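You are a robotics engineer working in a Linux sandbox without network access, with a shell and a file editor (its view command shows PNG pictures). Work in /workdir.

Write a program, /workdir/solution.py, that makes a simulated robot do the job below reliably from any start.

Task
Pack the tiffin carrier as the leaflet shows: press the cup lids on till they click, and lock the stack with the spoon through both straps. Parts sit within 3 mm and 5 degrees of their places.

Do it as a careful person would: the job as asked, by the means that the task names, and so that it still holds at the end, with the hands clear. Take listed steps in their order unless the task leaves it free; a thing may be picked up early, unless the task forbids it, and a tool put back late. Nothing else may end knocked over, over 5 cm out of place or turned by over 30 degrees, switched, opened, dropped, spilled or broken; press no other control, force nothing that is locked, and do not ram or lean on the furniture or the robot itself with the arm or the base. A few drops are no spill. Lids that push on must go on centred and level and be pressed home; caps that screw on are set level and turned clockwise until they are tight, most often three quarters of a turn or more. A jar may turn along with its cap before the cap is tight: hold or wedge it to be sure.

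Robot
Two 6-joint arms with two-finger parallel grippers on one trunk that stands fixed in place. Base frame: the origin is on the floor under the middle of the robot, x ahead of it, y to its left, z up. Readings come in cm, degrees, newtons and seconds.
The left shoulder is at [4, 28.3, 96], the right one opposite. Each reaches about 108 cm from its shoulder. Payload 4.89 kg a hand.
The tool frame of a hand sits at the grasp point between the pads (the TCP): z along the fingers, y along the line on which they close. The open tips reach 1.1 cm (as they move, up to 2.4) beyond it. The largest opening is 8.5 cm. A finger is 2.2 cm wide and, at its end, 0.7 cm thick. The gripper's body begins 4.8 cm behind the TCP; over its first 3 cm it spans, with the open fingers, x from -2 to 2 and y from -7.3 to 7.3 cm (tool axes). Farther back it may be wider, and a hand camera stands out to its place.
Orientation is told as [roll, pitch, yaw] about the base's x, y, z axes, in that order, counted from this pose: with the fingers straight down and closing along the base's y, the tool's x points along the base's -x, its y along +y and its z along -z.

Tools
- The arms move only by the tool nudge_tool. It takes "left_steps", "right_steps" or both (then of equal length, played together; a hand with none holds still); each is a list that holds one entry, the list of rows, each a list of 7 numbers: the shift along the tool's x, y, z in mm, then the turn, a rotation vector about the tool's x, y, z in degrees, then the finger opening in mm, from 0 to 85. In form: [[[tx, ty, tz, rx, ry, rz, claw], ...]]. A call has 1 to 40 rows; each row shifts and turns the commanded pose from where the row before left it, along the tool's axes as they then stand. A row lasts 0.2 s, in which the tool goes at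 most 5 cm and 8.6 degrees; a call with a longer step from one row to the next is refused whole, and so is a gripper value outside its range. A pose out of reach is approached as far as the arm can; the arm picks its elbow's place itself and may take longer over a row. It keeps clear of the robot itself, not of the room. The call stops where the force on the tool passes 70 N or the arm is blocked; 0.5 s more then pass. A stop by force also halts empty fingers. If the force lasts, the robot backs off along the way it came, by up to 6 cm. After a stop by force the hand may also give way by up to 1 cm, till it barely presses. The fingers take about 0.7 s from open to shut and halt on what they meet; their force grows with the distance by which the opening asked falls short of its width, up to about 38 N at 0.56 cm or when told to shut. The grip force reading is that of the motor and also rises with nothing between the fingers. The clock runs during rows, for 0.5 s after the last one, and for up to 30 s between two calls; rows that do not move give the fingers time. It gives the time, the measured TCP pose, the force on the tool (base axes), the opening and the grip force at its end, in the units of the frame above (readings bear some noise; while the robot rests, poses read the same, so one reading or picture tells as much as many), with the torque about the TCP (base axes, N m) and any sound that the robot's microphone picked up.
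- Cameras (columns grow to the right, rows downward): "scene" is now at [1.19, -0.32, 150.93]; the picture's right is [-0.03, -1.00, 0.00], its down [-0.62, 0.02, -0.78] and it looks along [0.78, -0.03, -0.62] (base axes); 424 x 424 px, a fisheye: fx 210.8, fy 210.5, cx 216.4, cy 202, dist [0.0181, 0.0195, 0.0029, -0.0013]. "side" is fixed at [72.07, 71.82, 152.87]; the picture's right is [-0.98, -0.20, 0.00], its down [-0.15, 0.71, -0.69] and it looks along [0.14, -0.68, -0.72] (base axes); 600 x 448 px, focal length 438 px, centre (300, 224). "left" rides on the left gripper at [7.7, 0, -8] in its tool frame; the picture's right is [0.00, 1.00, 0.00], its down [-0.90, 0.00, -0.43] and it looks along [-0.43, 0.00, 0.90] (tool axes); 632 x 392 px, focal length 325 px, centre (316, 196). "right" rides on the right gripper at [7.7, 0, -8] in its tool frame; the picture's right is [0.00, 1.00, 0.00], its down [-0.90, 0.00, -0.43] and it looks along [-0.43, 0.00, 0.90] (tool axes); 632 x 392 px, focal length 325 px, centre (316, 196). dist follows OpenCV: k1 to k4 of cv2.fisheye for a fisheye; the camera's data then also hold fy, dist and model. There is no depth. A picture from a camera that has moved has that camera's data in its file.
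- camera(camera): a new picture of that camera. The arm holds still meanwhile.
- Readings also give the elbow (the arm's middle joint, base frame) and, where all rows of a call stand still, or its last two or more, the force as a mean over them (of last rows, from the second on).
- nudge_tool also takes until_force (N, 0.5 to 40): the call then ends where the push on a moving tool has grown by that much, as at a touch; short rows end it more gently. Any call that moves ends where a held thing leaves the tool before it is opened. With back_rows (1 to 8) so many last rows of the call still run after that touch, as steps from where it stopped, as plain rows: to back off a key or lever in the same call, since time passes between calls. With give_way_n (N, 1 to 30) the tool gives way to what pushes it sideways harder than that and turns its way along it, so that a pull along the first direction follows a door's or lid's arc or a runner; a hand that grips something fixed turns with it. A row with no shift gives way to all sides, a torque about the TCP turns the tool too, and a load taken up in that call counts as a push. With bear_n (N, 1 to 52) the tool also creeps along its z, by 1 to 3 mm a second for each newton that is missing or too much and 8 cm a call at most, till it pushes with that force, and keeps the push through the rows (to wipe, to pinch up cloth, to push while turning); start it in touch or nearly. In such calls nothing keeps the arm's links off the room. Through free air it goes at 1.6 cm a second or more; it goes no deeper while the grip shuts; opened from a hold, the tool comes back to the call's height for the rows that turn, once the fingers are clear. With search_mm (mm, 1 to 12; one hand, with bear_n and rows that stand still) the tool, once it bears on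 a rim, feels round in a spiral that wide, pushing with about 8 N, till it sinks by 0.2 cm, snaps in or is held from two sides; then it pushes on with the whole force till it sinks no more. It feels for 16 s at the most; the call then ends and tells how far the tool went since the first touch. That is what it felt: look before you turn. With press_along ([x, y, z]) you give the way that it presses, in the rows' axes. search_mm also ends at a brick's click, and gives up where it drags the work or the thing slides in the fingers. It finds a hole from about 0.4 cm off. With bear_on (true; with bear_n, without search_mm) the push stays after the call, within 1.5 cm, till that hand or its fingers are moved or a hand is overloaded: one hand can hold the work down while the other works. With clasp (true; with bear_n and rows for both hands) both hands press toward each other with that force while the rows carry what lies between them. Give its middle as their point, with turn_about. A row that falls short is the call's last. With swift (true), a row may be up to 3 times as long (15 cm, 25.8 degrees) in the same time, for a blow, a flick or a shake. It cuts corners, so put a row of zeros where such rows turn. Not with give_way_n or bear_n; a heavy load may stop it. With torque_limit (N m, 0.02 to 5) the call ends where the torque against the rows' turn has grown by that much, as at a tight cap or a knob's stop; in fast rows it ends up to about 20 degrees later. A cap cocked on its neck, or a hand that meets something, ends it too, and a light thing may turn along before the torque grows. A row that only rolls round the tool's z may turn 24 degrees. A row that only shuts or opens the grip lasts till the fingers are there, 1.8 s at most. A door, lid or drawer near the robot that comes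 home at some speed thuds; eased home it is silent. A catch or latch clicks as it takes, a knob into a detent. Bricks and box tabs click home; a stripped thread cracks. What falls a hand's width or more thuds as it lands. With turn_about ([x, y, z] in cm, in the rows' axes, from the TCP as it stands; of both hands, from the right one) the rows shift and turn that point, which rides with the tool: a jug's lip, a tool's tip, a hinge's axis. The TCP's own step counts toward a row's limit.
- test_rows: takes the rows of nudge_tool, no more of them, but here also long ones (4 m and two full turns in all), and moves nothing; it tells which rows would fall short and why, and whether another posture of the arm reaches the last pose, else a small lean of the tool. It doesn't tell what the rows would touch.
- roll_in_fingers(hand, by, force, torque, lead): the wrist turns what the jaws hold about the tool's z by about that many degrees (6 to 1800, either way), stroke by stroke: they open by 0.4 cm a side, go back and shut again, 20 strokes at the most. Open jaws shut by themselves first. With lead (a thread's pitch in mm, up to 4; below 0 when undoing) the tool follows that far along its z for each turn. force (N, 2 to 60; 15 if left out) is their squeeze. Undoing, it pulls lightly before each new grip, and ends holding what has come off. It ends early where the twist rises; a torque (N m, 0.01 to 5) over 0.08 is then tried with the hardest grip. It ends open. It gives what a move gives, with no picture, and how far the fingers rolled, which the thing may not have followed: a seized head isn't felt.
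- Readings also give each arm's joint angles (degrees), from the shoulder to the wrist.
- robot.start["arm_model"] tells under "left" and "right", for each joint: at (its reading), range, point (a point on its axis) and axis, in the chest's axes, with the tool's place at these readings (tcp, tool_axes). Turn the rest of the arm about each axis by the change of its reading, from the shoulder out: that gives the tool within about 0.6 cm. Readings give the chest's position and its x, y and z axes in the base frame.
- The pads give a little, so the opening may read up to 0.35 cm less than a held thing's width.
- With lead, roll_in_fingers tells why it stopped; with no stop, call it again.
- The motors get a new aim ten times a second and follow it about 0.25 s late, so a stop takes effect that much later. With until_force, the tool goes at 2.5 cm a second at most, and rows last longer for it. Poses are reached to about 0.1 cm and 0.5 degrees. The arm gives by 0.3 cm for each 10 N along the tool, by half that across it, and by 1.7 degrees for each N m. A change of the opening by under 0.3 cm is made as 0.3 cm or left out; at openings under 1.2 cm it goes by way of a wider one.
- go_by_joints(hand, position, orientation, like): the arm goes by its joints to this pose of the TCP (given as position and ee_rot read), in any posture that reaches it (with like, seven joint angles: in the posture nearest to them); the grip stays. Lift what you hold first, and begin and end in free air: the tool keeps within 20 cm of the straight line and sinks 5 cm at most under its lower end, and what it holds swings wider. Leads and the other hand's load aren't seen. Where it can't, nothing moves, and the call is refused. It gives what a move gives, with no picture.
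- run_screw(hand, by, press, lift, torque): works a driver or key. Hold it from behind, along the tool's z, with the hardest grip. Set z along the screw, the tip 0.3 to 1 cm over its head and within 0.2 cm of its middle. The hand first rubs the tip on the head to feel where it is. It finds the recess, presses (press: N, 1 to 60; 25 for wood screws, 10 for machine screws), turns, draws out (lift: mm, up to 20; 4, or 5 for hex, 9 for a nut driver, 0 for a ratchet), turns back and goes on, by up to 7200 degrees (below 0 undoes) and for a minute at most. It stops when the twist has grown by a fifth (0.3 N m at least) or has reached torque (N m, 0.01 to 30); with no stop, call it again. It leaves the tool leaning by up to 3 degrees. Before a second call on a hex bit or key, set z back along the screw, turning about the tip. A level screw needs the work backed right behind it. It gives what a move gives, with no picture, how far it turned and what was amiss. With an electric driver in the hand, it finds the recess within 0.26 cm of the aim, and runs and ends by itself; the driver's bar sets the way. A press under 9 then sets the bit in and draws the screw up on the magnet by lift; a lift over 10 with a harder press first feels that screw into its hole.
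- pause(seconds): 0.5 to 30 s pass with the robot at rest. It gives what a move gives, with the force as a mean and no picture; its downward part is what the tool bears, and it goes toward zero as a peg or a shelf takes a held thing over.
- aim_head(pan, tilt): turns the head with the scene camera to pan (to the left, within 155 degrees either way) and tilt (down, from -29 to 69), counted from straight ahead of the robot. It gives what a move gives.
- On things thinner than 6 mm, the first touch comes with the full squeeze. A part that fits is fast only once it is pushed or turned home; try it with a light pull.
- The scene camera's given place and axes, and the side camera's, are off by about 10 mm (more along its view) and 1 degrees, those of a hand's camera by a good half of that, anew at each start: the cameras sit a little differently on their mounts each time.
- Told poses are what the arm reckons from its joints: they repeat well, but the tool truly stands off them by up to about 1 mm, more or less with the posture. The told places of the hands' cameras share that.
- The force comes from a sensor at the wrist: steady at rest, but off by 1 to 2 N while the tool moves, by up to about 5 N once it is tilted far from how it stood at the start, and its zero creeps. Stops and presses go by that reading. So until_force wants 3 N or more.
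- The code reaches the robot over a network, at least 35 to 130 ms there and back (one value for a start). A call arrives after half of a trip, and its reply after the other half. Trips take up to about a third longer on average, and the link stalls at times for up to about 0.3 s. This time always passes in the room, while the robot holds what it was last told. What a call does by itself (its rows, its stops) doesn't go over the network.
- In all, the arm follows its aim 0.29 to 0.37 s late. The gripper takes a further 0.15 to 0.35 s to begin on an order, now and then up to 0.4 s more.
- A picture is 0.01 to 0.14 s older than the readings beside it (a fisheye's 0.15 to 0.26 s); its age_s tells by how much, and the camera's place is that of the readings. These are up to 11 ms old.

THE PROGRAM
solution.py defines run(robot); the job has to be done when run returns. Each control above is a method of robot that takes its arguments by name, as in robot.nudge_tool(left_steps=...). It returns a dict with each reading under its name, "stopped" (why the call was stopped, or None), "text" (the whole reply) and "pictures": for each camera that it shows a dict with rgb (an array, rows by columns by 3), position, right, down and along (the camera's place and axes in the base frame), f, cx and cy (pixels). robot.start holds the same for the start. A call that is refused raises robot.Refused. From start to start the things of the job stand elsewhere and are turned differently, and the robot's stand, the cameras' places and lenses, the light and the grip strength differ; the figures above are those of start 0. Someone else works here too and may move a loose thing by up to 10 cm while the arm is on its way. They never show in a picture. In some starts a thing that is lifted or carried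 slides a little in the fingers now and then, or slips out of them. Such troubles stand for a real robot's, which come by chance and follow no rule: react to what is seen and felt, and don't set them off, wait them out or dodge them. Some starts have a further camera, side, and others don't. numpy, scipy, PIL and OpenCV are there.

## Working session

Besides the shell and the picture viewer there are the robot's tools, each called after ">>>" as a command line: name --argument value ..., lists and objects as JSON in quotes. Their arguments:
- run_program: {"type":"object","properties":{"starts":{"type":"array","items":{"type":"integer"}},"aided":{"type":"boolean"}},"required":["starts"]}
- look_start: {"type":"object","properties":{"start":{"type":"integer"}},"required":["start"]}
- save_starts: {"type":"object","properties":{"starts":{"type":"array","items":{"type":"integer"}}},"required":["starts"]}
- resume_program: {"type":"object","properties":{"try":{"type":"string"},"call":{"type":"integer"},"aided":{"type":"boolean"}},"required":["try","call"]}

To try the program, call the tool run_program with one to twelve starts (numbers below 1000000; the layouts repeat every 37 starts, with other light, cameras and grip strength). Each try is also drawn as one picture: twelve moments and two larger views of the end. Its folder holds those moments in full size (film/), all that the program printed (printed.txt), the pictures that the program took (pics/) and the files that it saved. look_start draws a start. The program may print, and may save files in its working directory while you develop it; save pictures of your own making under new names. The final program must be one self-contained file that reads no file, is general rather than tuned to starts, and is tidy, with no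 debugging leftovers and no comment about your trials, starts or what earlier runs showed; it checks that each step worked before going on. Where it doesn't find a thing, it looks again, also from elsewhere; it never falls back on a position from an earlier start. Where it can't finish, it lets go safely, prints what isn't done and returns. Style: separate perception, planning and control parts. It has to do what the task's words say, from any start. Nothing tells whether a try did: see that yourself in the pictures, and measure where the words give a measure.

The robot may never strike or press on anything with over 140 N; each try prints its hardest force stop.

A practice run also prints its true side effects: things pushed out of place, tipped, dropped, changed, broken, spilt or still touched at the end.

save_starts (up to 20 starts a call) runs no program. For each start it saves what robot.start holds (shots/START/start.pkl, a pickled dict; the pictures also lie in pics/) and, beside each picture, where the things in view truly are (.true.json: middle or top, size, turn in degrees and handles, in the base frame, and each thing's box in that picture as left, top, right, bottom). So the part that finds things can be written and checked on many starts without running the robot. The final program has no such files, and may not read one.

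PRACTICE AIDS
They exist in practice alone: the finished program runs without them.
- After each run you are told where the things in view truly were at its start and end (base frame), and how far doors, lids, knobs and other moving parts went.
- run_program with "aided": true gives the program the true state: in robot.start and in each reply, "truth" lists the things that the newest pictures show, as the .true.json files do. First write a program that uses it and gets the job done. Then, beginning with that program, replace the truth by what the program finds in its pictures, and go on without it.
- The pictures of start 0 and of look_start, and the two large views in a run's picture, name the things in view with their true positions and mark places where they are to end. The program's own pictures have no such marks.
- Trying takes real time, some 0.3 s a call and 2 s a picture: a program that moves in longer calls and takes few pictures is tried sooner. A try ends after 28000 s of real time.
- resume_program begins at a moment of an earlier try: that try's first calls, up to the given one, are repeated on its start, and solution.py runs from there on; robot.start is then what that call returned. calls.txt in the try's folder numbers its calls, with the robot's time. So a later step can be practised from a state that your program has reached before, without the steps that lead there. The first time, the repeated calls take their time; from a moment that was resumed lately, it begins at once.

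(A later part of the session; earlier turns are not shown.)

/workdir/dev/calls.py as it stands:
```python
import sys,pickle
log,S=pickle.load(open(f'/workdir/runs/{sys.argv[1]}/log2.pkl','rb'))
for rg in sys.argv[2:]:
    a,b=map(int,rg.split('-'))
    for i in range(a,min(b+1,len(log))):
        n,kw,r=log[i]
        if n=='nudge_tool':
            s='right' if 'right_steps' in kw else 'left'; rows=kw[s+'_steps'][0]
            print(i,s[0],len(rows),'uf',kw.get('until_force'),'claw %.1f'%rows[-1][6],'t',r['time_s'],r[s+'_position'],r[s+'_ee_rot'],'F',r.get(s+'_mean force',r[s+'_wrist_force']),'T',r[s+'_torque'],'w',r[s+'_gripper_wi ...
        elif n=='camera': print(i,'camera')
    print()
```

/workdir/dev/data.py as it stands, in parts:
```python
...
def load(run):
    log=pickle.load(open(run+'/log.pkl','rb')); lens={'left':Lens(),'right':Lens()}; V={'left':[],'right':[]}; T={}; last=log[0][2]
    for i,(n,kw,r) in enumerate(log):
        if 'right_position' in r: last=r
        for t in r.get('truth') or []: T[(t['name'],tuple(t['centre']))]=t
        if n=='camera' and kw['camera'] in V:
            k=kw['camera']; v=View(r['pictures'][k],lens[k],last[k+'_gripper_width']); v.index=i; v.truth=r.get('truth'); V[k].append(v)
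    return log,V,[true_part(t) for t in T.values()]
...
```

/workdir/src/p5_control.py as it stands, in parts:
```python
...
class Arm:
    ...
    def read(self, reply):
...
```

```bash
cd /workdir && awk '/^\[(19[0-9]|2[0-2][0-9])\]/' runs/022_start2/out.txt | sed -E 's/ +/ /g' | cut -c1-150 | head -20;  awk '/^\[(19[0-9]|2[0-2][0-9])\]/' runs/022_start6/out.txt | sed -E 's/ +/ /g' | cut -c1-150 | head -17; python3 - <<'E'
import pickle
for st,rg in ((2,(190,228)),(6,(188,226))):
    log,S=pickle.load(open(f'/workdir/runs/022_start{st}/log2.pkl','rb'))
    last=None
    for i in range(*rg):
        n,kw,r=log[i]; T=r.get('truth')
        if T:
            c=[t['centre'] for t in T if t['name']=='relish cup']; l=[t['centre'] for t in T if t['name']=='relish cup lid']
            cur=(max(c),) if c else None
            if cur!=last: print(st,i,n,cur,l)
            last=cur
E
```

```text
[190] stack 3 stack s0.56 tilt 0.0/0 err [-0.09 -0.03 0.05] yaw -0.1
[190] SEAT green relish s0.79 off [ 0.05 -0.12 -0.09] tilt 0.2 yaw -0.0 misfit 0.43 true [ 0.05 -0.2 0. ] 0
[190] SEAT red relish s0.75 off [-0.01 -0.05 -0.07] tilt 0.2 yaw 0.0 misfit 0.18 true [-0.04 -0.1 0. ] 0
[190] SEAT yellow relish s0.63 off [-0.03 -0.15 -0. ] tilt 2.2 yaw -0.0 misfit 0.52 true [-0.01 -0.1 0. ] 0
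[190] stock
[190] PICK lid [ 78.63 -24.31 75.5 ] right slant 0 merit 0.78 t=487 sim=443
[194] follow 1 True lid s0.70 tilt 0.4/0 err [-0.05 -0.02 -0.08]
[196] follow 2 True lid s0.78 tilt 0.4/0 err [-0.05 -0.02 -0.06]
[204] held lid s0.46 tilt 0.9/0 err [-0.06 -0.05 0.01] moved [-0.04 -0.01 -0.01 -0.22 0.75 0. ]
[204] stack 1 stack s0.60 tilt 0.0/0 err [-0.12 -0.03 0.05] yaw -0.1
[207] held lid s0.55 tilt 0.5/0 err [-0.03 0.01 -0.02] moved [ 0.02 -0.02 -0.04 -0.18 -0.27 0.01]
[207] stack 2 stack s0.63 tilt 0.0/0 err [-0.11 -0.02 0.05] yaw -0.1
[210] lowered 0.18 miss [-0.04 -0.04 0.18] F [-0.1 -1. 0.7] w 1.37
[211] REPLY stopped in row 36 (right hand): the force on the tool changed by as much as was asked; the commanded pose now lies on the row's li snap
[226] stack 3 stack s0.58 tilt 0.0/0 err [-0.09 -0.03 0.05] yaw 0.1
[226] SEAT green relish s0.66 off [ 0.36 -0.47 -0.12] tilt 0.1 yaw 0.0 misfit 1.97 true [ 0.35 -0.51 0. ] 0
[226] SEAT red relish s0.79 off [-0.03 -0.04 -0.07] tilt 0.1 yaw 0.0 misfit 0.17 true [-0.04 -0.1 0. ] 0
[226] SEAT yellow relish s0.72 off [-0.01 -0.06 -0.04] tilt 0.9 yaw 0.0 misfit 0.21 true [-0.01 -0.1 0. ] 0
[226] stock
[226] PICK closed cup [77.55 1.37 74.83] left slant 0 merit 0.89 t=569 sim=526
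[192] stack 3 stack s0.55 tilt 0.0/0 err [0.01 0.08 0.05] yaw -0.8
[192] SEAT green relish s0.78 off [-0.05 -0.04 -0.04] tilt 0.2 yaw 0.0 misfit 0.22 true [ 0. -0.1 0. ] 0
[192] SEAT red relish s0.72 off [-0.04 -0.05 -0.06] tilt 0.9 yaw 0.0 misfit 0.21 true [-0.07 -0.05 0. ] 0
[192] SEAT yellow relish s0.67 off [ 0.01 -0.06 -0.04] tilt 0.8 yaw 0.0 misfit 0.21 true [-0.04 -0.14 0. ] 0
[192] stock
[192] PICK lid [ 69.81 -48.32 75.56] right slant 8 merit 0.82 t=476 sim=444
[194] follow 1 True lid s0.64 tilt 0.5 at [ 69.78 -48.32 75.57]
[196] follow 2 True lid s0.72 tilt 0.4 at [ 69.79 -48.32 75.57]
[204] held lid s0.57 tilt 0.6 at [74.06 -4.62 94.09] moved [ 0.01 -0. -0.08 0.16 -0.29 0.04]
[204] stack 1 stack s0.67 tilt 0.0/0 err [-0.03 0.09 0.05] yaw -0.7
[207] held lid s0.61 tilt 0.6 at [72.06 -4.5 80.89] moved [-0.03 0.01 -0.03 0.15 0.52 0.05]
[207] stack 2 stack s0.61 tilt 0.0/0 err [-0.03 0.09 0.05] yaw -0.7
[210] lowered 0.18 miss [-0.01 -0.05 0.18] F [ 0.1 -1. 1.1] w 1.36
[211] REPLY stopped in row 30 (right hand): the force on the tool changed by as much as was asked; the commanded pose now lies on the row's li snap
[225] stack 3 stack s0.56 tilt 0.0/0 err [-0.01 0.08 0.05] yaw -0.8
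[225] SEAT green relish s0.65 off [ 0.34 -0.15 -0.04] tilt 0.4 yaw 0.0 misfit 1.25 true [ 0.3 -0.21 0. ] 0
[225] SEAT red relish s0.71 off [-0. -0.04 0.02] tilt 1.0 yaw -0.0 misfit 0.20 true [-0.07 -0.05 0. ] 0
2 190 camera ([77.9, 1.7, 76.4],) [[78.7, -16.5, 76.7], [78.7, -24.3, 76.7]]
2 210 nudge_tool ([77.8, 1.6, 76.4],) [[78.7, -16.5, 76.7], [77.8, 1.6, 78.7]]
2 211 nudge_tool ([77.9, 1.7, 76.4],) [[78.7, -16.5, 76.7], [77.9, 1.7, 78.6]]
2 212 nudge_tool ([77.6, 1.4, 76.4],) [[78.7, -16.5, 76.7], [77.6, 1.4, 78.6]]
6 188 camera ([72.1, -4.6, 76.4],) [[72.6, -21.4, 76.7], [72.7, -29.2, 76.7]]
6 211 nudge_tool ([72.1, -4.5, 76.4],) [[72.6, -21.4, 76.7], [72.7, -29.2, 76.7]]
6 212 nudge_tool ([72.1, -4.9, 76.4],) [[72.6, -21.4, 76.7], [72.7, -29.2, 76.7]]
6 213 nudge_tool ([72.0, -4.9, 76.4],) [[72.6, -21.4, 76.7], [72.7, -29.2, 76.7]]
```

```bash
cd /workdir && f(){ awk -v a=$2 -v b=$3 '{ if (match($0,/^\[[0-9]+\]/)) n=substr($0,2,RLENGTH-2)+0; if (n>=a && n<=b) print }' runs/022_start$1/out.txt | grep -vE "stock|stack 1" | sed -E 's/ +/ /g' | cut -c1-140; }; cat > dev/tr.sh <<'E'
#!/bin/bash
awk -v a=$2 -v b=$3 '{ if (match($0,/^\[[0-9]+\]/)) n=substr($0,2,RLENGTH-2)+0; if (n>=a && n<=b) print }' /workdir/runs/$1/out.txt | grep -vE "stock|stack 1${4:+|$4}" | sed -E 's/ +/ /g; s/the force on the tool changed.*(snap)/\1/' | cut -c1-140
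E
chmod +x dev/tr.sh; grep -nE "PICK lid|Setback" runs/022_start4/out.txt | head -8 | cut -c1-120; grep -E "PICK|Setback" runs/022_start8/out.txt | head -12 | cut -c1-120;  grep -E "PICK lid|Setback|look over|now miss" runs/022_start5/out.txt | head -24 | cut -c1-120
```

```text
8:Setback: the fingers didn't close on the frame.
17:Setback: the frame slipped out of the fingers.
68:Setback: the cup slipped out of the fingers.
79:Setback: the cup slipped out of the fingers.
99:[295] PICK lid [ 73.69 -29.12  75.48] right slant 0 merit 0.83 t=620 sim=653
103:Setback: the lid slipped out of the fingers.
111:[327] PICK lid [73.42 -5.95 77.2 ] right slant 8 merit 0.66 t=666 sim=712
114:Setback: the fingers didn't close on the lid.
[34] PICK frame [72.28 -2.26 73.95] right slant 0 merit 1.66 t=143 sim=73
[58] PICK deep tin [71.39 19.24 75.69] left slant 0 merit 1.67 t=200 sim=134
[91] PICK cup [ 65.97 -21.52  75.57] right slant 0 merit 0.58 t=275 sim=211
[124] PICK cup [ 65.96 -29.32  75.56] right slant 14 merit 0.73 t=352 sim=290
[158] PICK cup [ 74.64 -48.93  75.26] right slant 14 merit 0.73 t=427 sim=368
[192] PICK lid [ 72.3  -40.1   75.56] right slant 0 merit 0.79 t=502 sim=454
Setback: the carrier isn't where it was.
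Setback: the carrier isn't where it was.
Setback: the carrier isn't where it was.
Setback: the carrier isn't where it was.
Setback: the carrier isn't where it was.
Setback: the carrier isn't where it was.
[34] look over [78.5 -2.  74. ] ['lid']
[45]    now missing ['lid'] frame s0.64 tilt 0.3/0 err [ 0.01 -0.07 -0.09] yaw 0.3
[45] look over [71.91 -1.73 74.  ] ['lid']
[55]    now missing ['lid'] frame s0.64 tilt 0.3/0 err [ 0.01 -0.07 -0.09] yaw 0.3
[55] look over [85.9  -1.49 74.  ] ['lid']
[65]    now missing [] lid s0.35 tilt 41.5 at [103.73  -9.99  75.67]
Setback: there is no clear way.
[65] look over [85.39  2.11 97.48] []
[76]    now missing [] lid s0.35 tilt 41.5 at [103.73  -9.99  75.67]
Setback: the hand touched something.
[220] look over [68.22  0.94 82.44] []
[231]    now missing [] lid s0.35 tilt 41.5 at [103.73  -9.99  75.67]
[264] PICK lid [ 64.9  -43.16  75.49] right slant 0 merit 0.82 t=612 sim=604
Setback: the fingers didn't close on the lid.
[288] look over [ 64.91 -43.24  78.97] []
[299]    now missing [] lid s0.71 tilt 0.4/0 err [-0.01 -0.09 -0.08]
[299] PICK lid [ 70.99 -35.89  75.52] right slant 0 merit 0.83 t=663 sim=670
[333] PICK lid [ 73.04 -29.83  75.48] right slant 8 merit 0.72 t=740 sim=751
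```

```bash
cd /workdir && dev/tr.sh 022_start8 192 235; echo; dev/tr.sh 022_start4 295 345; echo; dev/tr.sh 022_start5 205 222; python3 dev/calls.py 022_start4 304-312 330-336 | cut -c1-200
```

```text
[192] stack 3 stack s0.54 tilt 0.0/0 err [-0.05 -0.05 0.05] yaw 0.5
[192] SEAT green relish s0.74 off [ 0.03 -0.08 -0.01] tilt 0.4 yaw 0.0 misfit 0.27 true [ 0. -0.1 0. ] 0
[192] SEAT red relish s0.64 off [ 0. 0.05 -0.01] tilt 1.1 yaw 0.0 misfit 0.22 true [-0.02 -0.05 0. ] 0
[192] SEAT yellow relish s0.62 off [-0.05 -0.1 0.02] tilt 0.2 yaw -0.0 misfit 0.36 true [ 0.02 -0.05 0. ] 0
[192] PICK lid [ 72.3 -40.1 75.56] right slant 0 merit 0.79 t=502 sim=454
[195] follow 1 True lid s0.71 tilt 0.5 at [ 72.3 -40.11 75.57]
[197] follow 2 True lid s0.78 tilt 0.4 at [ 72.31 -40.11 75.57]
[205] held lid s0.43 tilt 0.6 at [73.38 -3.36 94.03] moved [-0.01 -0.01 0. -0.07 0.41 0. ]
Setback: the carrier isn't where it was.
[208] held lid s0.64 tilt 0.2 at [83.49 -7.29 77.55] moved [-0.01 0.01 -0.01 0.17 -0.07 -0. ]
[211] lowered -0.02 miss [-0.03 0.05 -0.02] F [-0.5 0.6 0.2] w 1.37
Setback: the carrier isn't where it was.
Setback: the carrier isn't where it was.
Setback: the carrier isn't where it was.
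Setback: the carrier isn't where it was.
Setback: the carrier isn't where it was.
Setback: the carrier isn't where it was.
Setback: the carrier isn't where it was.
Setback: the carrier isn't where it was.
Setback: the carrier isn't where it was.
Setback: the carrier isn't where it was.
Setback: the carrier isn't where it was.
Setback: the carrier isn't where it was.
Setback: the carrier isn't where it was.
Setback: the carrier isn't where it was.
Stopped: too many tries have failed. Not done: green relish, red relish, yellow relish, lid of the green relish, lid of the red relish, lid 

[295] stack 3 stack s0.57 tilt 0.0/0 err [-0. 0.13 0.05] yaw 0.3
[295] SEAT green relish s0.86 off [ 0.03 -0.13 -0.14] tilt 0.3 yaw 0.0 misfit 0.44 true [ 0. -0.1 0. ] 0
[295] SEAT red relish s0.79 off [-0.02 -0.01 -0.17] tilt 0.3 yaw 0.0 misfit 0.36 true [-0.02 0.05 0. ] 0
[295] SEAT yellow relish s0.68 off [ 0.02 -0.04 -0.1 ] tilt 1.7 yaw 0.0 misfit 0.34 true [0.02 0.05 0. ] 0
[295] PICK lid [ 73.69 -29.12 75.48] right slant 0 merit 0.83 t=620 sim=653
[299] follow 1 True lid s0.74 tilt 0.4/0 err [ 0.01 0.17 -0.12]
[301] follow 2 True lid s0.81 tilt 0.4/0 err [ 0.01 0.17 -0.13]
[306] REPLY stopped in row 8 (right hand): the held thing left the tool; the commanded pose is now the measured one thud
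Setback: the lid slipped out of the fingers.
[316] stack 3 stack s0.57 tilt 0.0/0 err [-0.01 0.13 0.05] yaw 0.2
[316] SEAT green relish s0.85 off [ 0.03 -0.14 -0.14] tilt 0.0 yaw 0.0 misfit 0.49 true [ 0. -0.1 0. ] 0
[316] SEAT red relish s0.79 off [-0.01 -0. -0.15] tilt 0.3 yaw -0.0 misfit 0.32 true [-0.02 0.05 0. ] 0
[316] SEAT yellow relish s0.71 off [ 0.01 -0.02 -0.09] tilt 1.1 yaw 0.0 misfit 0.27 true [0.02 0.05 0. ] 0
[316] look over [ 73.7 -29.14 99.97] []
[327] now missing [] lid s0.35 tilt 8.9 at [73.42 -5.95 77.2 ]
[327] PICK lid [73.42 -5.95 77.2 ] right slant 8 merit 0.66 t=666 sim=712
[329] follow 1 True lid s0.36 tilt 9.0 at [73.48 -5.92 77.17]
[331] follow 2 True lid s0.34 tilt 8.9 at [73.49 -5.93 77.13]
Setback: the fingers didn't close on the lid.

[206] follow 2 True cup s0.71 tilt 1.2/0 err [ 0.29 0.13 -0.02]
Setback: the hand touched something.
[220] stack 3 stack s0.50 tilt 0.0/0 err [0.15 0.01 0.05] yaw -0.1
[220] SEAT green relish s0.64 off [-0.05 -0.13 0.05] tilt 0.3 yaw -0.0 misfit 0.45 true [ 0.1 -0.1 0. ] 0
[220] SEAT red relish s0.56 off [0.01 0.01 0.06] tilt 0.6 yaw -0.0 misfit 0.16 true [0.13 0.04 0. ] 0
[220] look over [68.22 0.94 82.44] []
304 r 2 uf None claw 0.0 t 672.8 [73.68, -29.12, 78.98] [-0.3, 0.4, 9.0] F [0.21, 0.11, 1.33] T [0.01, 0.0, 0.03] w 1.36 gf 36.4  
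305 r 10 uf 9.0 claw 0.0 t 675.5 [73.69, -29.14, 82.49] [-0.4, -0.1, 9.0] F [0.02, 0.38, -0.42] T [-0.04, 0.05, 0.01] w 1.36 gf 36.9  
306 r 8 uf None claw 0.0 t 677.5 [73.68, -29.18, 100.0] [-0.4, -0.1, 9.0] F [-0.27, 0.1, 0.77] T [0.01, -0.01, 0.01] w 0.0 gf 29.9 in row 8 (right hand): the held thing left the tool; the comma thud
307 r 18 uf None claw 85.0 t 681.8 [69.48, -10.39, 91.53] [-14.5, 3.8, 133.3] F [-0.21, 1.0, -0.25] T [-0.08, -0.01, -0.01] w 8.51 gf 0.0  
308 camera
309 r 4 uf None claw 85.0 t 683.5 [69.46, -10.4, 98.0] [-14.5, 3.8, 133.3] F [-0.56, 1.27, -0.54] T [-0.19, -0.01, -0.03] w 8.51 gf 0.0  
310 r 16 uf None claw 85.0 t 687.4 [63.93, -8.88, 98.03] [2.8, -14.7, 18.5] F [0.02, 0.94, -0.48] T [-0.13, 0.01, -0.02] w 8.51 gf 0.1  
311 r 4 uf None claw 85.0 t 688.9 [63.88, -8.89, 90.42] [2.8, -14.7, 18.5] F [0.2, 1.1, -0.62] T [-0.16, 0.07, 0.0] w 8.51 gf 0.0  
312 camera

330 r 29 uf 6.0 claw 24.0 t 728.1 [74.03, -5.64, 84.18] [-1.8, 0.5, 0.3] F [0.37, 0.33, 0.71] T [-0.05, 0.05, 0.03] w 2.44 gf 0.1  
331 camera
332 r 9 uf 6.0 claw 24.0 t 730.8 [73.63, -5.81, 80.8] [-2.2, 1.0, 0.3] F [0.33, -0.15, 0.95] T [0.08, 0.04, 0.02] w 2.44 gf 0.1  
333 r 1 uf None claw 0.0 t 732.0 [73.63, -5.81, 80.8] [-2.2, 1.0, 0.3] F [0.37, -0.15, 1.02] T [0.05, 0.02, 0.01] w 0.0 gf 29.8  
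334 r 2 uf None claw 0.0 t 733.1 [73.63, -5.81, 80.8] [-2.2, 1.0, 0.3] F [0.33, -0.17, 1.0] T [0.05, 0.04, 0.01] w 0.0 gf 29.8  
335 r 1 uf None claw 24.0 t 734.5 [73.63, -5.81, 80.8] [-2.2, 1.0, 0.3] F [0.36, -0.16, 1.02] T [0.07, 0.03, 0.01] w 2.39 gf 0.0  
336 r 9 uf 9.0 claw 24.0 t 737.0 [74.13, -5.74, 84.17] [-1.8, 0.5, 0.3] F [0.4, -0.15, -0.16] T [0.05, 0.1, 0.02] w 2.39 gf 0.1  
```

```bash
cd /workdir && cat > dev/slips.py <<'E'
import sys,pickle,glob,re,numpy as np
for run in sorted(g for a in sys.argv[1:] for g in glob.glob(f'/workdir/runs/{a}*')):
    try: log,S=pickle.load(open(run+'/log2.pkl','rb'))
    except Exception: continue
    L=open(run+'/out.txt').read().split('\n'); n=0
    for l in L:
        m=re.match(r'\[(\d+)\]',l)
        if m: n=int(m[1])
        if 'slipped out' in l:
            i=n
            while i<len(log) and not(log[i][0]=='nudge_tool' and any(log[i][2][s+'_gripper_width']<.1 and s+'_steps' in log[i][1] for s in('left','right'))): i+=1
            kw,r=log[i][1:]; s='right' if 'right_steps' in kw else 'left'
            j=i
            while not(log[j][0]=='nudge_tool' and len(log[j][1].get(s+'_steps',[[]])[0])==1): j-=1
            g=log[j][2]; d=np.subtract(r[s+'_position'],g[s+'_position'])
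            print(run[14:],l[13:-27],'call',i,'+%d'%(i-j),'dt %.1f'%(r['time_s']-g['time_s']),'moved',d.round(1),(r['stopped'] or '')[8:20],'of',len(kw[s+'_steps'][0]),r.get('heard',''))
E
python3 dev/slips.py 021 022; dev/tr.sh 022_start4 34 295 "SEAT|follow|stack|held|REPLY" | head -40
```

```text
[34] survey missing [] [0.44, 0.45] 
 {'left': (array([ 0.19, 0.5 , 0.13, -0.35, -0.1 , -0.02]), -0.13), 'right': (array([ 0.22, 0.08, -0.16, -0.3 , 0.39, -0.22]), -0.06)} 
 handle:0.78/1 spoon:0.77/2 lid:0.68/0 cup:0.67/0 lid:0.66/0 cup:0.62/1 cup:0.62/1 divider:0.60/0 dumpling:0.61/0 dumpling:0.61/1 lid:0.45/3
[34] PICK frame [88.12 -3.2 73.75] right slant 15 merit 1.41 t=129 sim=74
Setback: the fingers didn't close on the frame.
[45] look over [82.38 -6.17 92.32] []
[55] now missing [] frame s0.69 tilt 0.2/0 err [-0.08 0.16 -0.11] yaw -0.1
[55] PICK frame [79.72 -1.54 73.84] right slant 0 merit 1.65 t=170 sim=123
Setback: the frame slipped out of the fingers.
[64] look over [ 70.89 -11.08 95.94] ['frame']
[74] now missing [] frame s0.68 tilt 0.2/0 err [-0.13 0.09 -0.13] yaw -0.1
[74] PICK frame [75.07 -3.21 73.82] right slant 0 merit 1.67 t=203 sim=163
[87] lowered -0.24 miss [ 0.07 0.03 -0.24] F [ 0.1 1. -1.7] w 0.28
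[97] PICK deep tin [64.7 11.09 75.74] left slant 0 merit 1.67 t=248 sim=213
[116] lowered 0.23 miss [0.01 0. 0.23] F [ 0.4 -0.2 0.9] w 0.39
[130] PICK cup [ 65.93 -21.36 75.5 ] right slant 0 merit 0.58 t=317 sim=288
[149] lowered -0.21 miss [-0.03 -0.03 -0.21] F [-0.2 1.3 1.2] w 4.67
[163] PICK cup [ 65.97 -29.2 75.51] right slant 14 merit 0.73 t=390 sim=367
[183] lowered -0.10 miss [ 0.01 0.02 -0.1 ] F [0.3 0.3 0.6] w 4.71
[197] PICK cup [ 65.98 -36.92 75.5 ] right slant 14 merit 0.74 t=460 sim=446
Setback: the cup slipped out of the fingers.
[220] look over [ 67.61 -28.92 100.42] ['cup']
[231] now missing [] cup s0.70 tilt 0.4/0 err [-0.09 0.18 -0.13]
[231] PICK cup [ 67.91 -35.22 75.47] right slant 14 merit 0.74 t=517 sim=512
Setback: the cup slipped out of the fingers.
[252] look over [ 68.46 -35.25 82.71] ['cup']
[263] now missing [] cup s0.64 tilt 1.3/0 err [-0.06 0.12 -0.12]
[263] PICK cup [ 67.84 -35.18 75.48] right slant 14 merit 0.74 t=556 sim=575
[281] lowered -0.13 miss [ 0.05 0.05 -0.13] F [-0.2 -0.9 1.6] w 4.71
[295] PICK lid [ 73.69 -29.12 75.48] right slant 0 merit 0.83 t=620 sim=653Traceback (most recent call last):
  File "/workdir/dev/slips.py", line 12, in <module>
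    kw,r=log[i][1:]; s='right' if 'right_steps' in kw else 'left'
         ~~~^^^
IndexError: list index out of range
```

```bash
cd /workdir && sed -i "s/^            kw,r=log\[i\]\[1:\]/            if i>=len(log): print(run,l); continue\n            kw,r=log[i][1:]/" dev/slips.py && python3 dev/slips.py 021 022; python3 dev/calls.py 022_start4 206-211 | cut -c1-190; python3 - <<'E'
import pickle
for st,rg,name in ((4,(206,212),'relish cup'),(4,(303,308),'relish cup lid'),(4,(60,66),'tiffin frame'),(8,(188,207),'tiffin frame')):
    log,S=pickle.load(open(f'/workdir/runs/022_start{st}/log2.pkl','rb'))
    last=None
    for i in range(*rg):
        n,kw,r=log[i]; T=r.get('truth')
        if T:
            cur=[(t['centre'],t['yaw'],t['tilt']) for t in T if t['name']==name]
            if cur!=last: print(st,i,n,cur)
            last=cur
E
```

```text
/workdir/runs/021_start2 Setback: the cup slipped out of the fingers.
/workdir/runs/021_start6 Setback: the dumpling slipped out of the fingers.
022_start10 frame  call 106 +2 dt 3.6 moved [0.1 0.  3.5] in row 10 (l of 10 
022_start4 frame  call 64 +3 dt 6.0 moved [-2.9 -7.5  3.7] in row 8 (ri of 11 
022_start4 cup  call 240 +3 dt 4.3 moved [-0.1  0.   3.5]  of 3 
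022_start4 cup  call 240 +3 dt 4.3 moved [-0.1  0.   3.5]  of 3 
022_start4 lid  call 306 +3 dt 5.8 moved [ 0.  -0.1 21. ] in row 8 (ri of 8 thud
206 r 2 uf None claw 0.0 t 469.5 [66.52, -37.12, 79.57] [0.3, 13.8, -11.2] F [0.27, -0.78, 0.91] T [0.1, 0.0, -0.01] w 4.67 gf 36.5  
207 r 10 uf 9.0 claw 0.0 t 472.2 [66.43, -37.11, 83.0] [0.3, 13.7, -10.7] F [0.24, -0.44, -0.47] T [0.04, 0.01, 0.01] w 4.67 gf 36.7  
208 r 8 uf None claw 0.0 t 474.6 [66.36, -37.15, 100.48] [0.3, 13.7, -10.7] F [-0.08, -0.93, 0.22] T [0.17, 0.03, -0.02] w 4.67 gf 37.0  
209 r 13 uf None claw 0.0 t 475.9 [67.56, -28.96, 100.47] [0.2, 13.8, 7.3] F [1.0, -1.5, 0.7] T [0.23, 0.11, -0.03] w 0.69 gf 2.0 in row 3 (right hand): the held thing left the tool; the com
210 r 18 uf None claw 85.0 t 480.2 [69.42, -10.41, 94.01] [-14.3, 3.7, 133.1] F [-0.5, 1.51, -0.48] T [-0.18, -0.08, -0.04] w 8.51 gf 0.0  
211 r 3 uf None claw 85.0 t 481.5 [69.45, -10.44, 91.53] [-14.9, 3.7, 133.5] F [-0.14, 1.55, -0.38] T [-0.24, -0.01, -0.05] w 8.51 gf 0.1  

4 206 nudge_tool [([73.6, -6.0, 76.4], 66.0, 0), ([69.1, -3.3, 76.4], 11.0, 0), ([66.0, -37.1, 77.1], 90.0, 0)]
4 207 nudge_tool [([73.6, -6.0, 76.4], 66.0, 0), ([69.1, -3.3, 76.4], 11.0, 0), ([66.0, -37.1, 80.5], 90.0, 0)]
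4 208 nudge_tool [([73.6, -6.0, 76.4], 66.0, 0), ([69.1, -3.3, 76.4], 11.0, 0), ([65.9, -37.1, 98.0], 90.0, 0)]
4 209 nudge_tool [([73.6, -6.0, 76.4], 66.0, 0), ([69.1, -3.3, 76.4], 11.0, 0), ([68.0, -35.4, 77.1], 85.0, 0)]
4 303 nudge_tool [([80.9, -17.1, 75.9], -9.0, 38), ([73.7, -29.2, 76.7], 90.0, 0)]
4 305 nudge_tool [([80.9, -17.1, 75.9], -9.0, 38), ([73.7, -29.2, 80.2], 90.0, 1)]
4 306 nudge_tool [([80.9, -17.1, 75.9], -9.0, 38), ([76.0, -29.6, 76.9], 83.0, 4)]
4 307 nudge_tool [([80.9, -17.1, 75.9], -9.0, 38), ([75.8, -29.5, 76.7], 83.0, 0)]
4 60 nudge_tool [([79.8, -1.7, 83.2], -160.0, 0)]
4 63 nudge_tool [([79.8, -1.7, 86.6], -160.0, 1)]
4 64 nudge_tool [([75.2, -3.3, 83.2], -121.0, 0)]
8 188 camera [([70.4, -3.3, 83.2], -90.0, 0)]
8 193 nudge_tool [([69.6, -8.2, 83.2], -78.0, 0)]
```

```bash
cd /workdir; wc -l src/*; cat src/p6_job.py
```

```text
  118 src/p1_geometry.py
  334 src/p2_models.py
  445 src/p3_perception.py
  359 src/p4_planning.py
  139 src/p5_control.py
  346 src/p6_job.py
 1741 total


# ======================================================================================
# The job
# ======================================================================================

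class Unfinished(Exception):
    """The job can't go on."""


PARKED = {"left": pose([42, 40, 108], FINGERS_DOWN), "right": pose([42, -40, 108], FINGERS_DOWN)}
ATTEMPTS = 6
CLOSE_ENOUGH = 0.65  # share of the allowed error above which a part is put right


class Job:
    def __init__(self, robot):
        self.robot = robot
        self.arms = {side: Arm(robot, side) for side in ARM_BASE}
        self.ready = []  # the sides whose cameras are calibrated
        self.busy = None  # the arm that moved last
        self.scene = None
        self.doubtful = []  # spots that need another look
        self.last_pick = np.zeros(3)  # where a lost part is sought first
        self.stack_touched = False  # since it was last measured

    # ---- moving about

    def travel(self, arm, goal, opening=None):
        """Take the hand through free air, with the other one out of its way."""
        for other in self.arms.values():
            if other is not arm and norm(other.place - place_of(PARKED[other.side])) > 2:
                self.route(other, PARKED[other.side], WIDE_OPEN)
        self.route(arm, goal, opening)

    def route(self, arm, goal, opening):
        self.busy = arm
        arm.withdraw()
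        corners = plan_route(Space(self.scene, arm.side), arm.pose, goal, max(arm.width, opening or 0), arm.held)
        if corners is None:
            raise Setback("there is no clear way")
        if opening is not None:
            arm.claw = opening
        arm.move(corners)

    def nearest_arm(self, point):
        return self.arms[min(self.ready, key=lambda side: norm(point - ARM_BASE[side]))]

    def look_round(self, arm, target, distance, rolls):
        """Views of the target from several sides."""
        if posture(arm.side, arm.pose).roll * (rolls[-1] - rolls[0]) > 0:
            rolls = rolls[::-1]
        views = []
        for roll in rolls:
            tool = plan_view(Space(self.scene, arm.side), target, distance, roll)
            if tool is not None:
                self.travel(arm, tool, WIDE_OPEN)
                views.append(arm.look())
        if len(views) < 2:
            raise Setback("the camera can't get there")
        return views

    # ---- finding the parts

    def locate_boards(self):
        pictures = [picture for name, picture in self.robot.start["pictures"].items() if name != "side"]
        for pan in (0, 40, -40, None):
            boards = find_boards(pictures)
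            if min(board.score for board in boards) > 0.1:
                return boards
            if pan is not None:
                self.robot.aim_head(pan=pan, tilt=42)
                pictures.append(self.robot.camera(camera="scene")["pictures"]["scene"])
        raise Unfinished("the boards with the parts can't be seen")

    def survey(self):
        """Look over both boards and the gap between them, and calibrate the cameras on the way."""
        self.scene = scene = Scene(self.locate_boards())
        self.last_pick = place_of(scene.table)
        gap_views = []
        for board, shapes, half_size in zip(scene.boards, (SMALL_PARTS, TINS), (32, 36)):
            arm = self.arms[min(ARM_BASE, key=lambda side: norm(board.place - ARM_BASE[side]))]
            views = self.look_round(arm, board.middle, half_size + 6, range(-150, 151, 60))
            way = np.sign(posture(arm.side, arm.pose).roll)
            views += self.look_round(arm, place_of(scene.table), half_size + 6, (80 * way, -20 * way))
            gap_views += views[-2:]
            if arm.side not in self.ready:
                calibrate_by_pads(views)
                plain = [shape for shape in shapes if shape in (CUP, HANDLE, *TINS)]
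                calibrate(views, find_parts(plain, views, board.pose, half_size, tolerance=1.5))
            found = find_parts(shapes, views, board.pose, half_size, scene.loose)
            if arm.side not in self.ready:
                calibrate(views, [part for part in found if part.shape is not DUMPLING], 0.2)
                self.ready.append(arm.side)
            scene.loose += found
            for part in found:
                self.follow(part, views, leeway(part.shape), 0.2)
            seen = refined(board.shape, board.pose, views, found)
            board.pose = level_pose([*seen.place[:2], TABLE_HEIGHT], yaw_of(seen.pose))
        scene.loose += find_parts([FRAME], gap_views, scene.table, 26, scene.loose)

    def look_over(self, spot, turn):
        """Check the parts round a spot on the table, and look there for those that are missing."""
        scene = self.scene
        centre = level_pose([*spot[:2], TABLE_HEIGHT], yaw_of(scene.table))
        views = self.look_round(self.nearest_arm(spot), place_of(centre), 34, np.arange(-140, 141, 70) + turn)
        for part in [part for part in scene.loose if norm((part.place - spot)[:2]) < 14]:
            if not self.follow(part, views, leeway(part.shape)):
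                scene.remove(part)
        if scene.missing():
            scene.loose += find_parts(scene.missing(), views, centre, 22, scene.parts())

    def search(self):
        """Look at the doubtful spots, and then all over the table while a part is missing."""
        scene = self.scene
        while self.doubtful:
            self.look_over(self.doubtful.pop(), 0)
        everywhere = [apply(scene.table, [x, y, 0]) for y in (-42, -22, 0, 22, 42) for x in (-7, 7)]
        everywhere.sort(key=lambda spot: norm(spot - self.last_pick))
        for number, spot in enumerate([self.last_pick, *everywhere]):
            if scene.missing():
                self.look_over(spot, number)
        if scene.missing():
            raise Unfinished(f"the {scene.missing()[0].name} can't be found")
        scene.frame_missing = False

    def follow(self, part, views, freedom, slack=0.5):
        """Refine a part's pose from the views; tells whether they bear it out."""
        seen = fit(part, views, freedom, self.scene.parts(without=part), slack)
        believed = seen.score > 0.7 * part.shape.least_score
        if part.shape is DUMPLING:
            believed = believed and looks_right(seen, views)
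        if believed:
            part.pose, part.score = seen.pose, seen.score
        return believed

    def follow_stack(self, views, yaw):
        stack = self.scene.stack
        seen = fit(stack, views, [1.0, 1.0, 0.3, 0.01, 0.01, yaw], self.scene.parts(without=stack))
        if seen.score < 0.25:
            raise Setback("the carrier isn't where it was")
        stack.score = seen.score
        self.scene.move_stack(level_pose([*seen.place[:2], TABLE_HEIGHT], yaw_of(seen.pose)))

    def inspect(self):
        """Measure the stack and what lies open in it."""
        scene = self.scene
        top = max((part.middle[2] for part in scene.packed.values()), default=scene.stack.middle[2])
        views = self.look_round(self.busy, np.append(scene.stack.place[:2], top), 26, (-115, 0, 115))
        self.follow_stack(views, yaw=10.0)
        for part in list(scene.packed.values()):
            if not self.follow(part, views, leeway(part.shape)):
                scene.remove(part)
        self.stack_touched = False
        if scene.missing():
            floor = scene.stack.pose @ pose(place_of(scene.waiting()[0].seat)[2] * UP)
            known = [part for part in scene.parts() if part.shape in (CLOSED_CUP, *scene.missing())]
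            finds = find_parts(scene.missing(), views, floor, 8, known, tolerance=3)
            scene.loose += [part for part in finds if scene.in_stack(part.place)]

    def take_stock(self):
        """Free the hands and make sure where everything is."""
        self.free_hands()
        if self.stack_touched:
            self.inspect()
        self.search()

    # ---- handling

    def grasp(self, part, plan):
        """Close the fingers on the part, after two looks at it on the way."""
        arm, grip, scene = self.arms[plan.side], GRIPS[part.shape], self.scene
        inside, views = scene.in_stack(part.place), []
        freedom = leeway(part.shape, height=0.1, tilt=0.7)
        self.stack_touched |= inside
        self.last_pick = part.place
        for stop in (0, 1, 2):
            way = way_to(scene, part.shape, part.pose, plan.grasp)
            if stop == 0:
                self.travel(arm, way[0], grip.release + 0.3 if inside else grip.opening)
            else:
                arm.way_out = way[stop - 1::-1]
                arm.creep([way[stop]])
            if stop < 2:
                views.append(arm.look())
                if not self.follow(part, views, freedom):
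                    scene.remove(part)
                    raise Setback(f"the {part.shape.name} isn't where it was")
        arm.take_hold(part, grip, plan.grasp)
        scene.remove(part)
        if not inside:
            arm.way_out = arm.way_out[:1]
        return arm

    def pick(self, part, plan):
        arm = self.grasp(part, plan)
        arm.withdraw()
        return arm

    def bring(self, arm, target):
        """Carry the held part to just before target(), a pose that is measured anew on the way."""
        def way():
            return way_to(self.scene, arm.held.shape, target(), inverse(arm.held.pose))

        inside, views = self.scene.in_stack(place_of(target())), []
        self.stack_touched |= inside
        self.travel(arm, way()[0 if inside else 1])
        for _ in range(2 if inside else 1):
            if views:
                arm.way_out = way()[:1]
                arm.creep(way()[:2])
            views.append(arm.look())
            if inside:
                self.follow_stack(views, yaw=0.1)
        arm.way_out = way()[1::-1]
        return way()[2]

    def seat(self, arm, goal):
        """Set the held part on its seat; where it comes to rest too high, try a little to the side."""
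        careful, too_high, tries = FITS.get(arm.held.shape, (0.9, 0.45, [(0, 0)]))
        for x, y in tries:
            if arm.lower(shifted(goal, self.scene.stack.pose[:3, :2] @ [x, y]), careful) < too_high:
                return
            arm.creep([shifted(arm.pose, 0.35 * UP)])
        raise Setback(f"the {arm.held.shape.name} won't go down")

    def set_down(self, arm, spots):
        """Put the held part at the first of these poses that the hand can get to."""
        for spot in spots:
            turn = plan_turn(self.scene, arm.side, arm.held, spot)
            if turn is not None:
                arm.lower(self.bring(arm, lambda: spot @ turned(UP, turn)))
                self.scene.loose.append(arm.let_go())
                arm.withdraw()
                return
        raise Unfinished(f"there is no free place for the {arm.held.shape.name}")

    def free_hands(self):
        for arm in self.arms.values():
            arm.withdraw()
            if arm.held:
                self.set_down(arm, free_spots(self.scene, arm.held, arm.pose @ arm.held.pose))

    def shift(self, part, wished):
        """Stand a part level on a free spot near the wished pose."""
        spots = free_spots(self.scene, part, wished)
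        for number, spot in enumerate(spots):
            plan = plan_transfer(self.scene, self.ready, part, spot)
            if plan:
                return self.set_down(self.pick(part, plan), spots[number:])
        raise Unfinished(f"the hands can't get at the {part.shape.name}")

    def fetch(self, step):
        """Bring a part for the step to just before its seat. Gives the arm and the tool's goal."""
        scene = self.scene
        for part in scene.candidates(step):
            plan = plan_transfer(scene, self.ready, part, scene.seat_of(step))
            if plan:
                arm = self.pick(part, plan)
                return arm, self.bring(arm, lambda: scene.seat_of(step) @ turned(UP, plan.turn))
        part = scene.candidates(step)[0]
        self.shift(part, part.pose)
        raise Setback(f"the {part.shape.name} had to be put where it can be gripped")

    # ---- the steps

    def set_up_frame(self, step):
        """Stand the frame at the front of the gap, with its straps to the left and to the right."""
        scene = self.scene
        wished = scene.table @ level_pose(-9 * X, -90)
        self.shift(scene.candidates(step)[0], wished)
        scene.stack = Part(FRAME, level_pose([*scene.loose.pop().place[:2], TABLE_HEIGHT], yaw_of(wished)))
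        scene.done.append(step)
        self.stack_touched = True

    def install(self, step):
        arm, goal = self.fetch(step)
        self.seat(arm, goal)
        self.scene.packed[step] = arm.let_go()

    def close_cup(self, step):
        arm, goal = self.fetch(step)
        arm.heard = ""
        self.seat(arm, goal)
        if not arm.press_till_snap():
            raise Setback("the lid didn't click")
        self.scene.done.append(step)
        self.scene.packed[step.cup].shape = CLOSED_CUP
        arm.let_go()

    def lock(self, step):
        raise Unfinished("no spoon yet")

    def is_done(self, step, tries):
        """A part that has been put right several times may use up its whole tolerance."""
        if step not in self.scene.packed:
            return step in self.scene.done
        return misfit(self.scene.packed[step], self.scene.seat_of(step)) < CLOSE_ENOUGH + 0.15 * max(tries - 1, 0)

    def complete(self, tier):
        """Work at a group of steps till the pictures show that all of them are done."""
        methods = {FRAME: self.set_up_frame, LID: self.close_cup, SPOON: self.lock}
        tries = dict.fromkeys(tier, 0)
        for _ in range(ATTEMPTS + 2 * len(tier)):
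            try:
                self.take_stock()
                step = next((step for step in tier if not self.is_done(step, tries[step])), None)
                if step is None:
                    return self.scene.finish(tier)
                tries[step] += 1
                methods.get(step.shape, self.install)(step)
            except Setback as setback:
                print(f"Setback: {setback}.")
                self.doubtful = [self.busy.place]
                self.stack_touched = self.scene.stack is not None
        raise Unfinished("too many tries have failed")

    def do(self):
        if self.scene is None:
            self.survey()
        for tier in TIERS:
            if tier[-1] not in self.scene.done:
                self.complete(tier)

    def leave(self):
        """Put down what is held and take both hands clear."""
        for _ in range(ATTEMPTS):
            try:
                self.free_hands()
                for arm in self.arms.values():
                    self.route(arm, PARKED[arm.side], WIDE_OPEN)
                return
            except (Setback, Unfinished) as setback:
                print(f"Setback: {setback}.")


def run(robot):
    job = Job(robot)
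    try:
        job.do()
        print("The carrier is packed and locked.")
    except (Setback, Unfinished, robot.Refused) as trouble:
        done = job.scene.done if job.scene else []
        print(f"Stopped: {trouble}. Not done:", ", ".join(step.name for step in STEPS if step not in done))
    if job.scene:
        job.leave()
```

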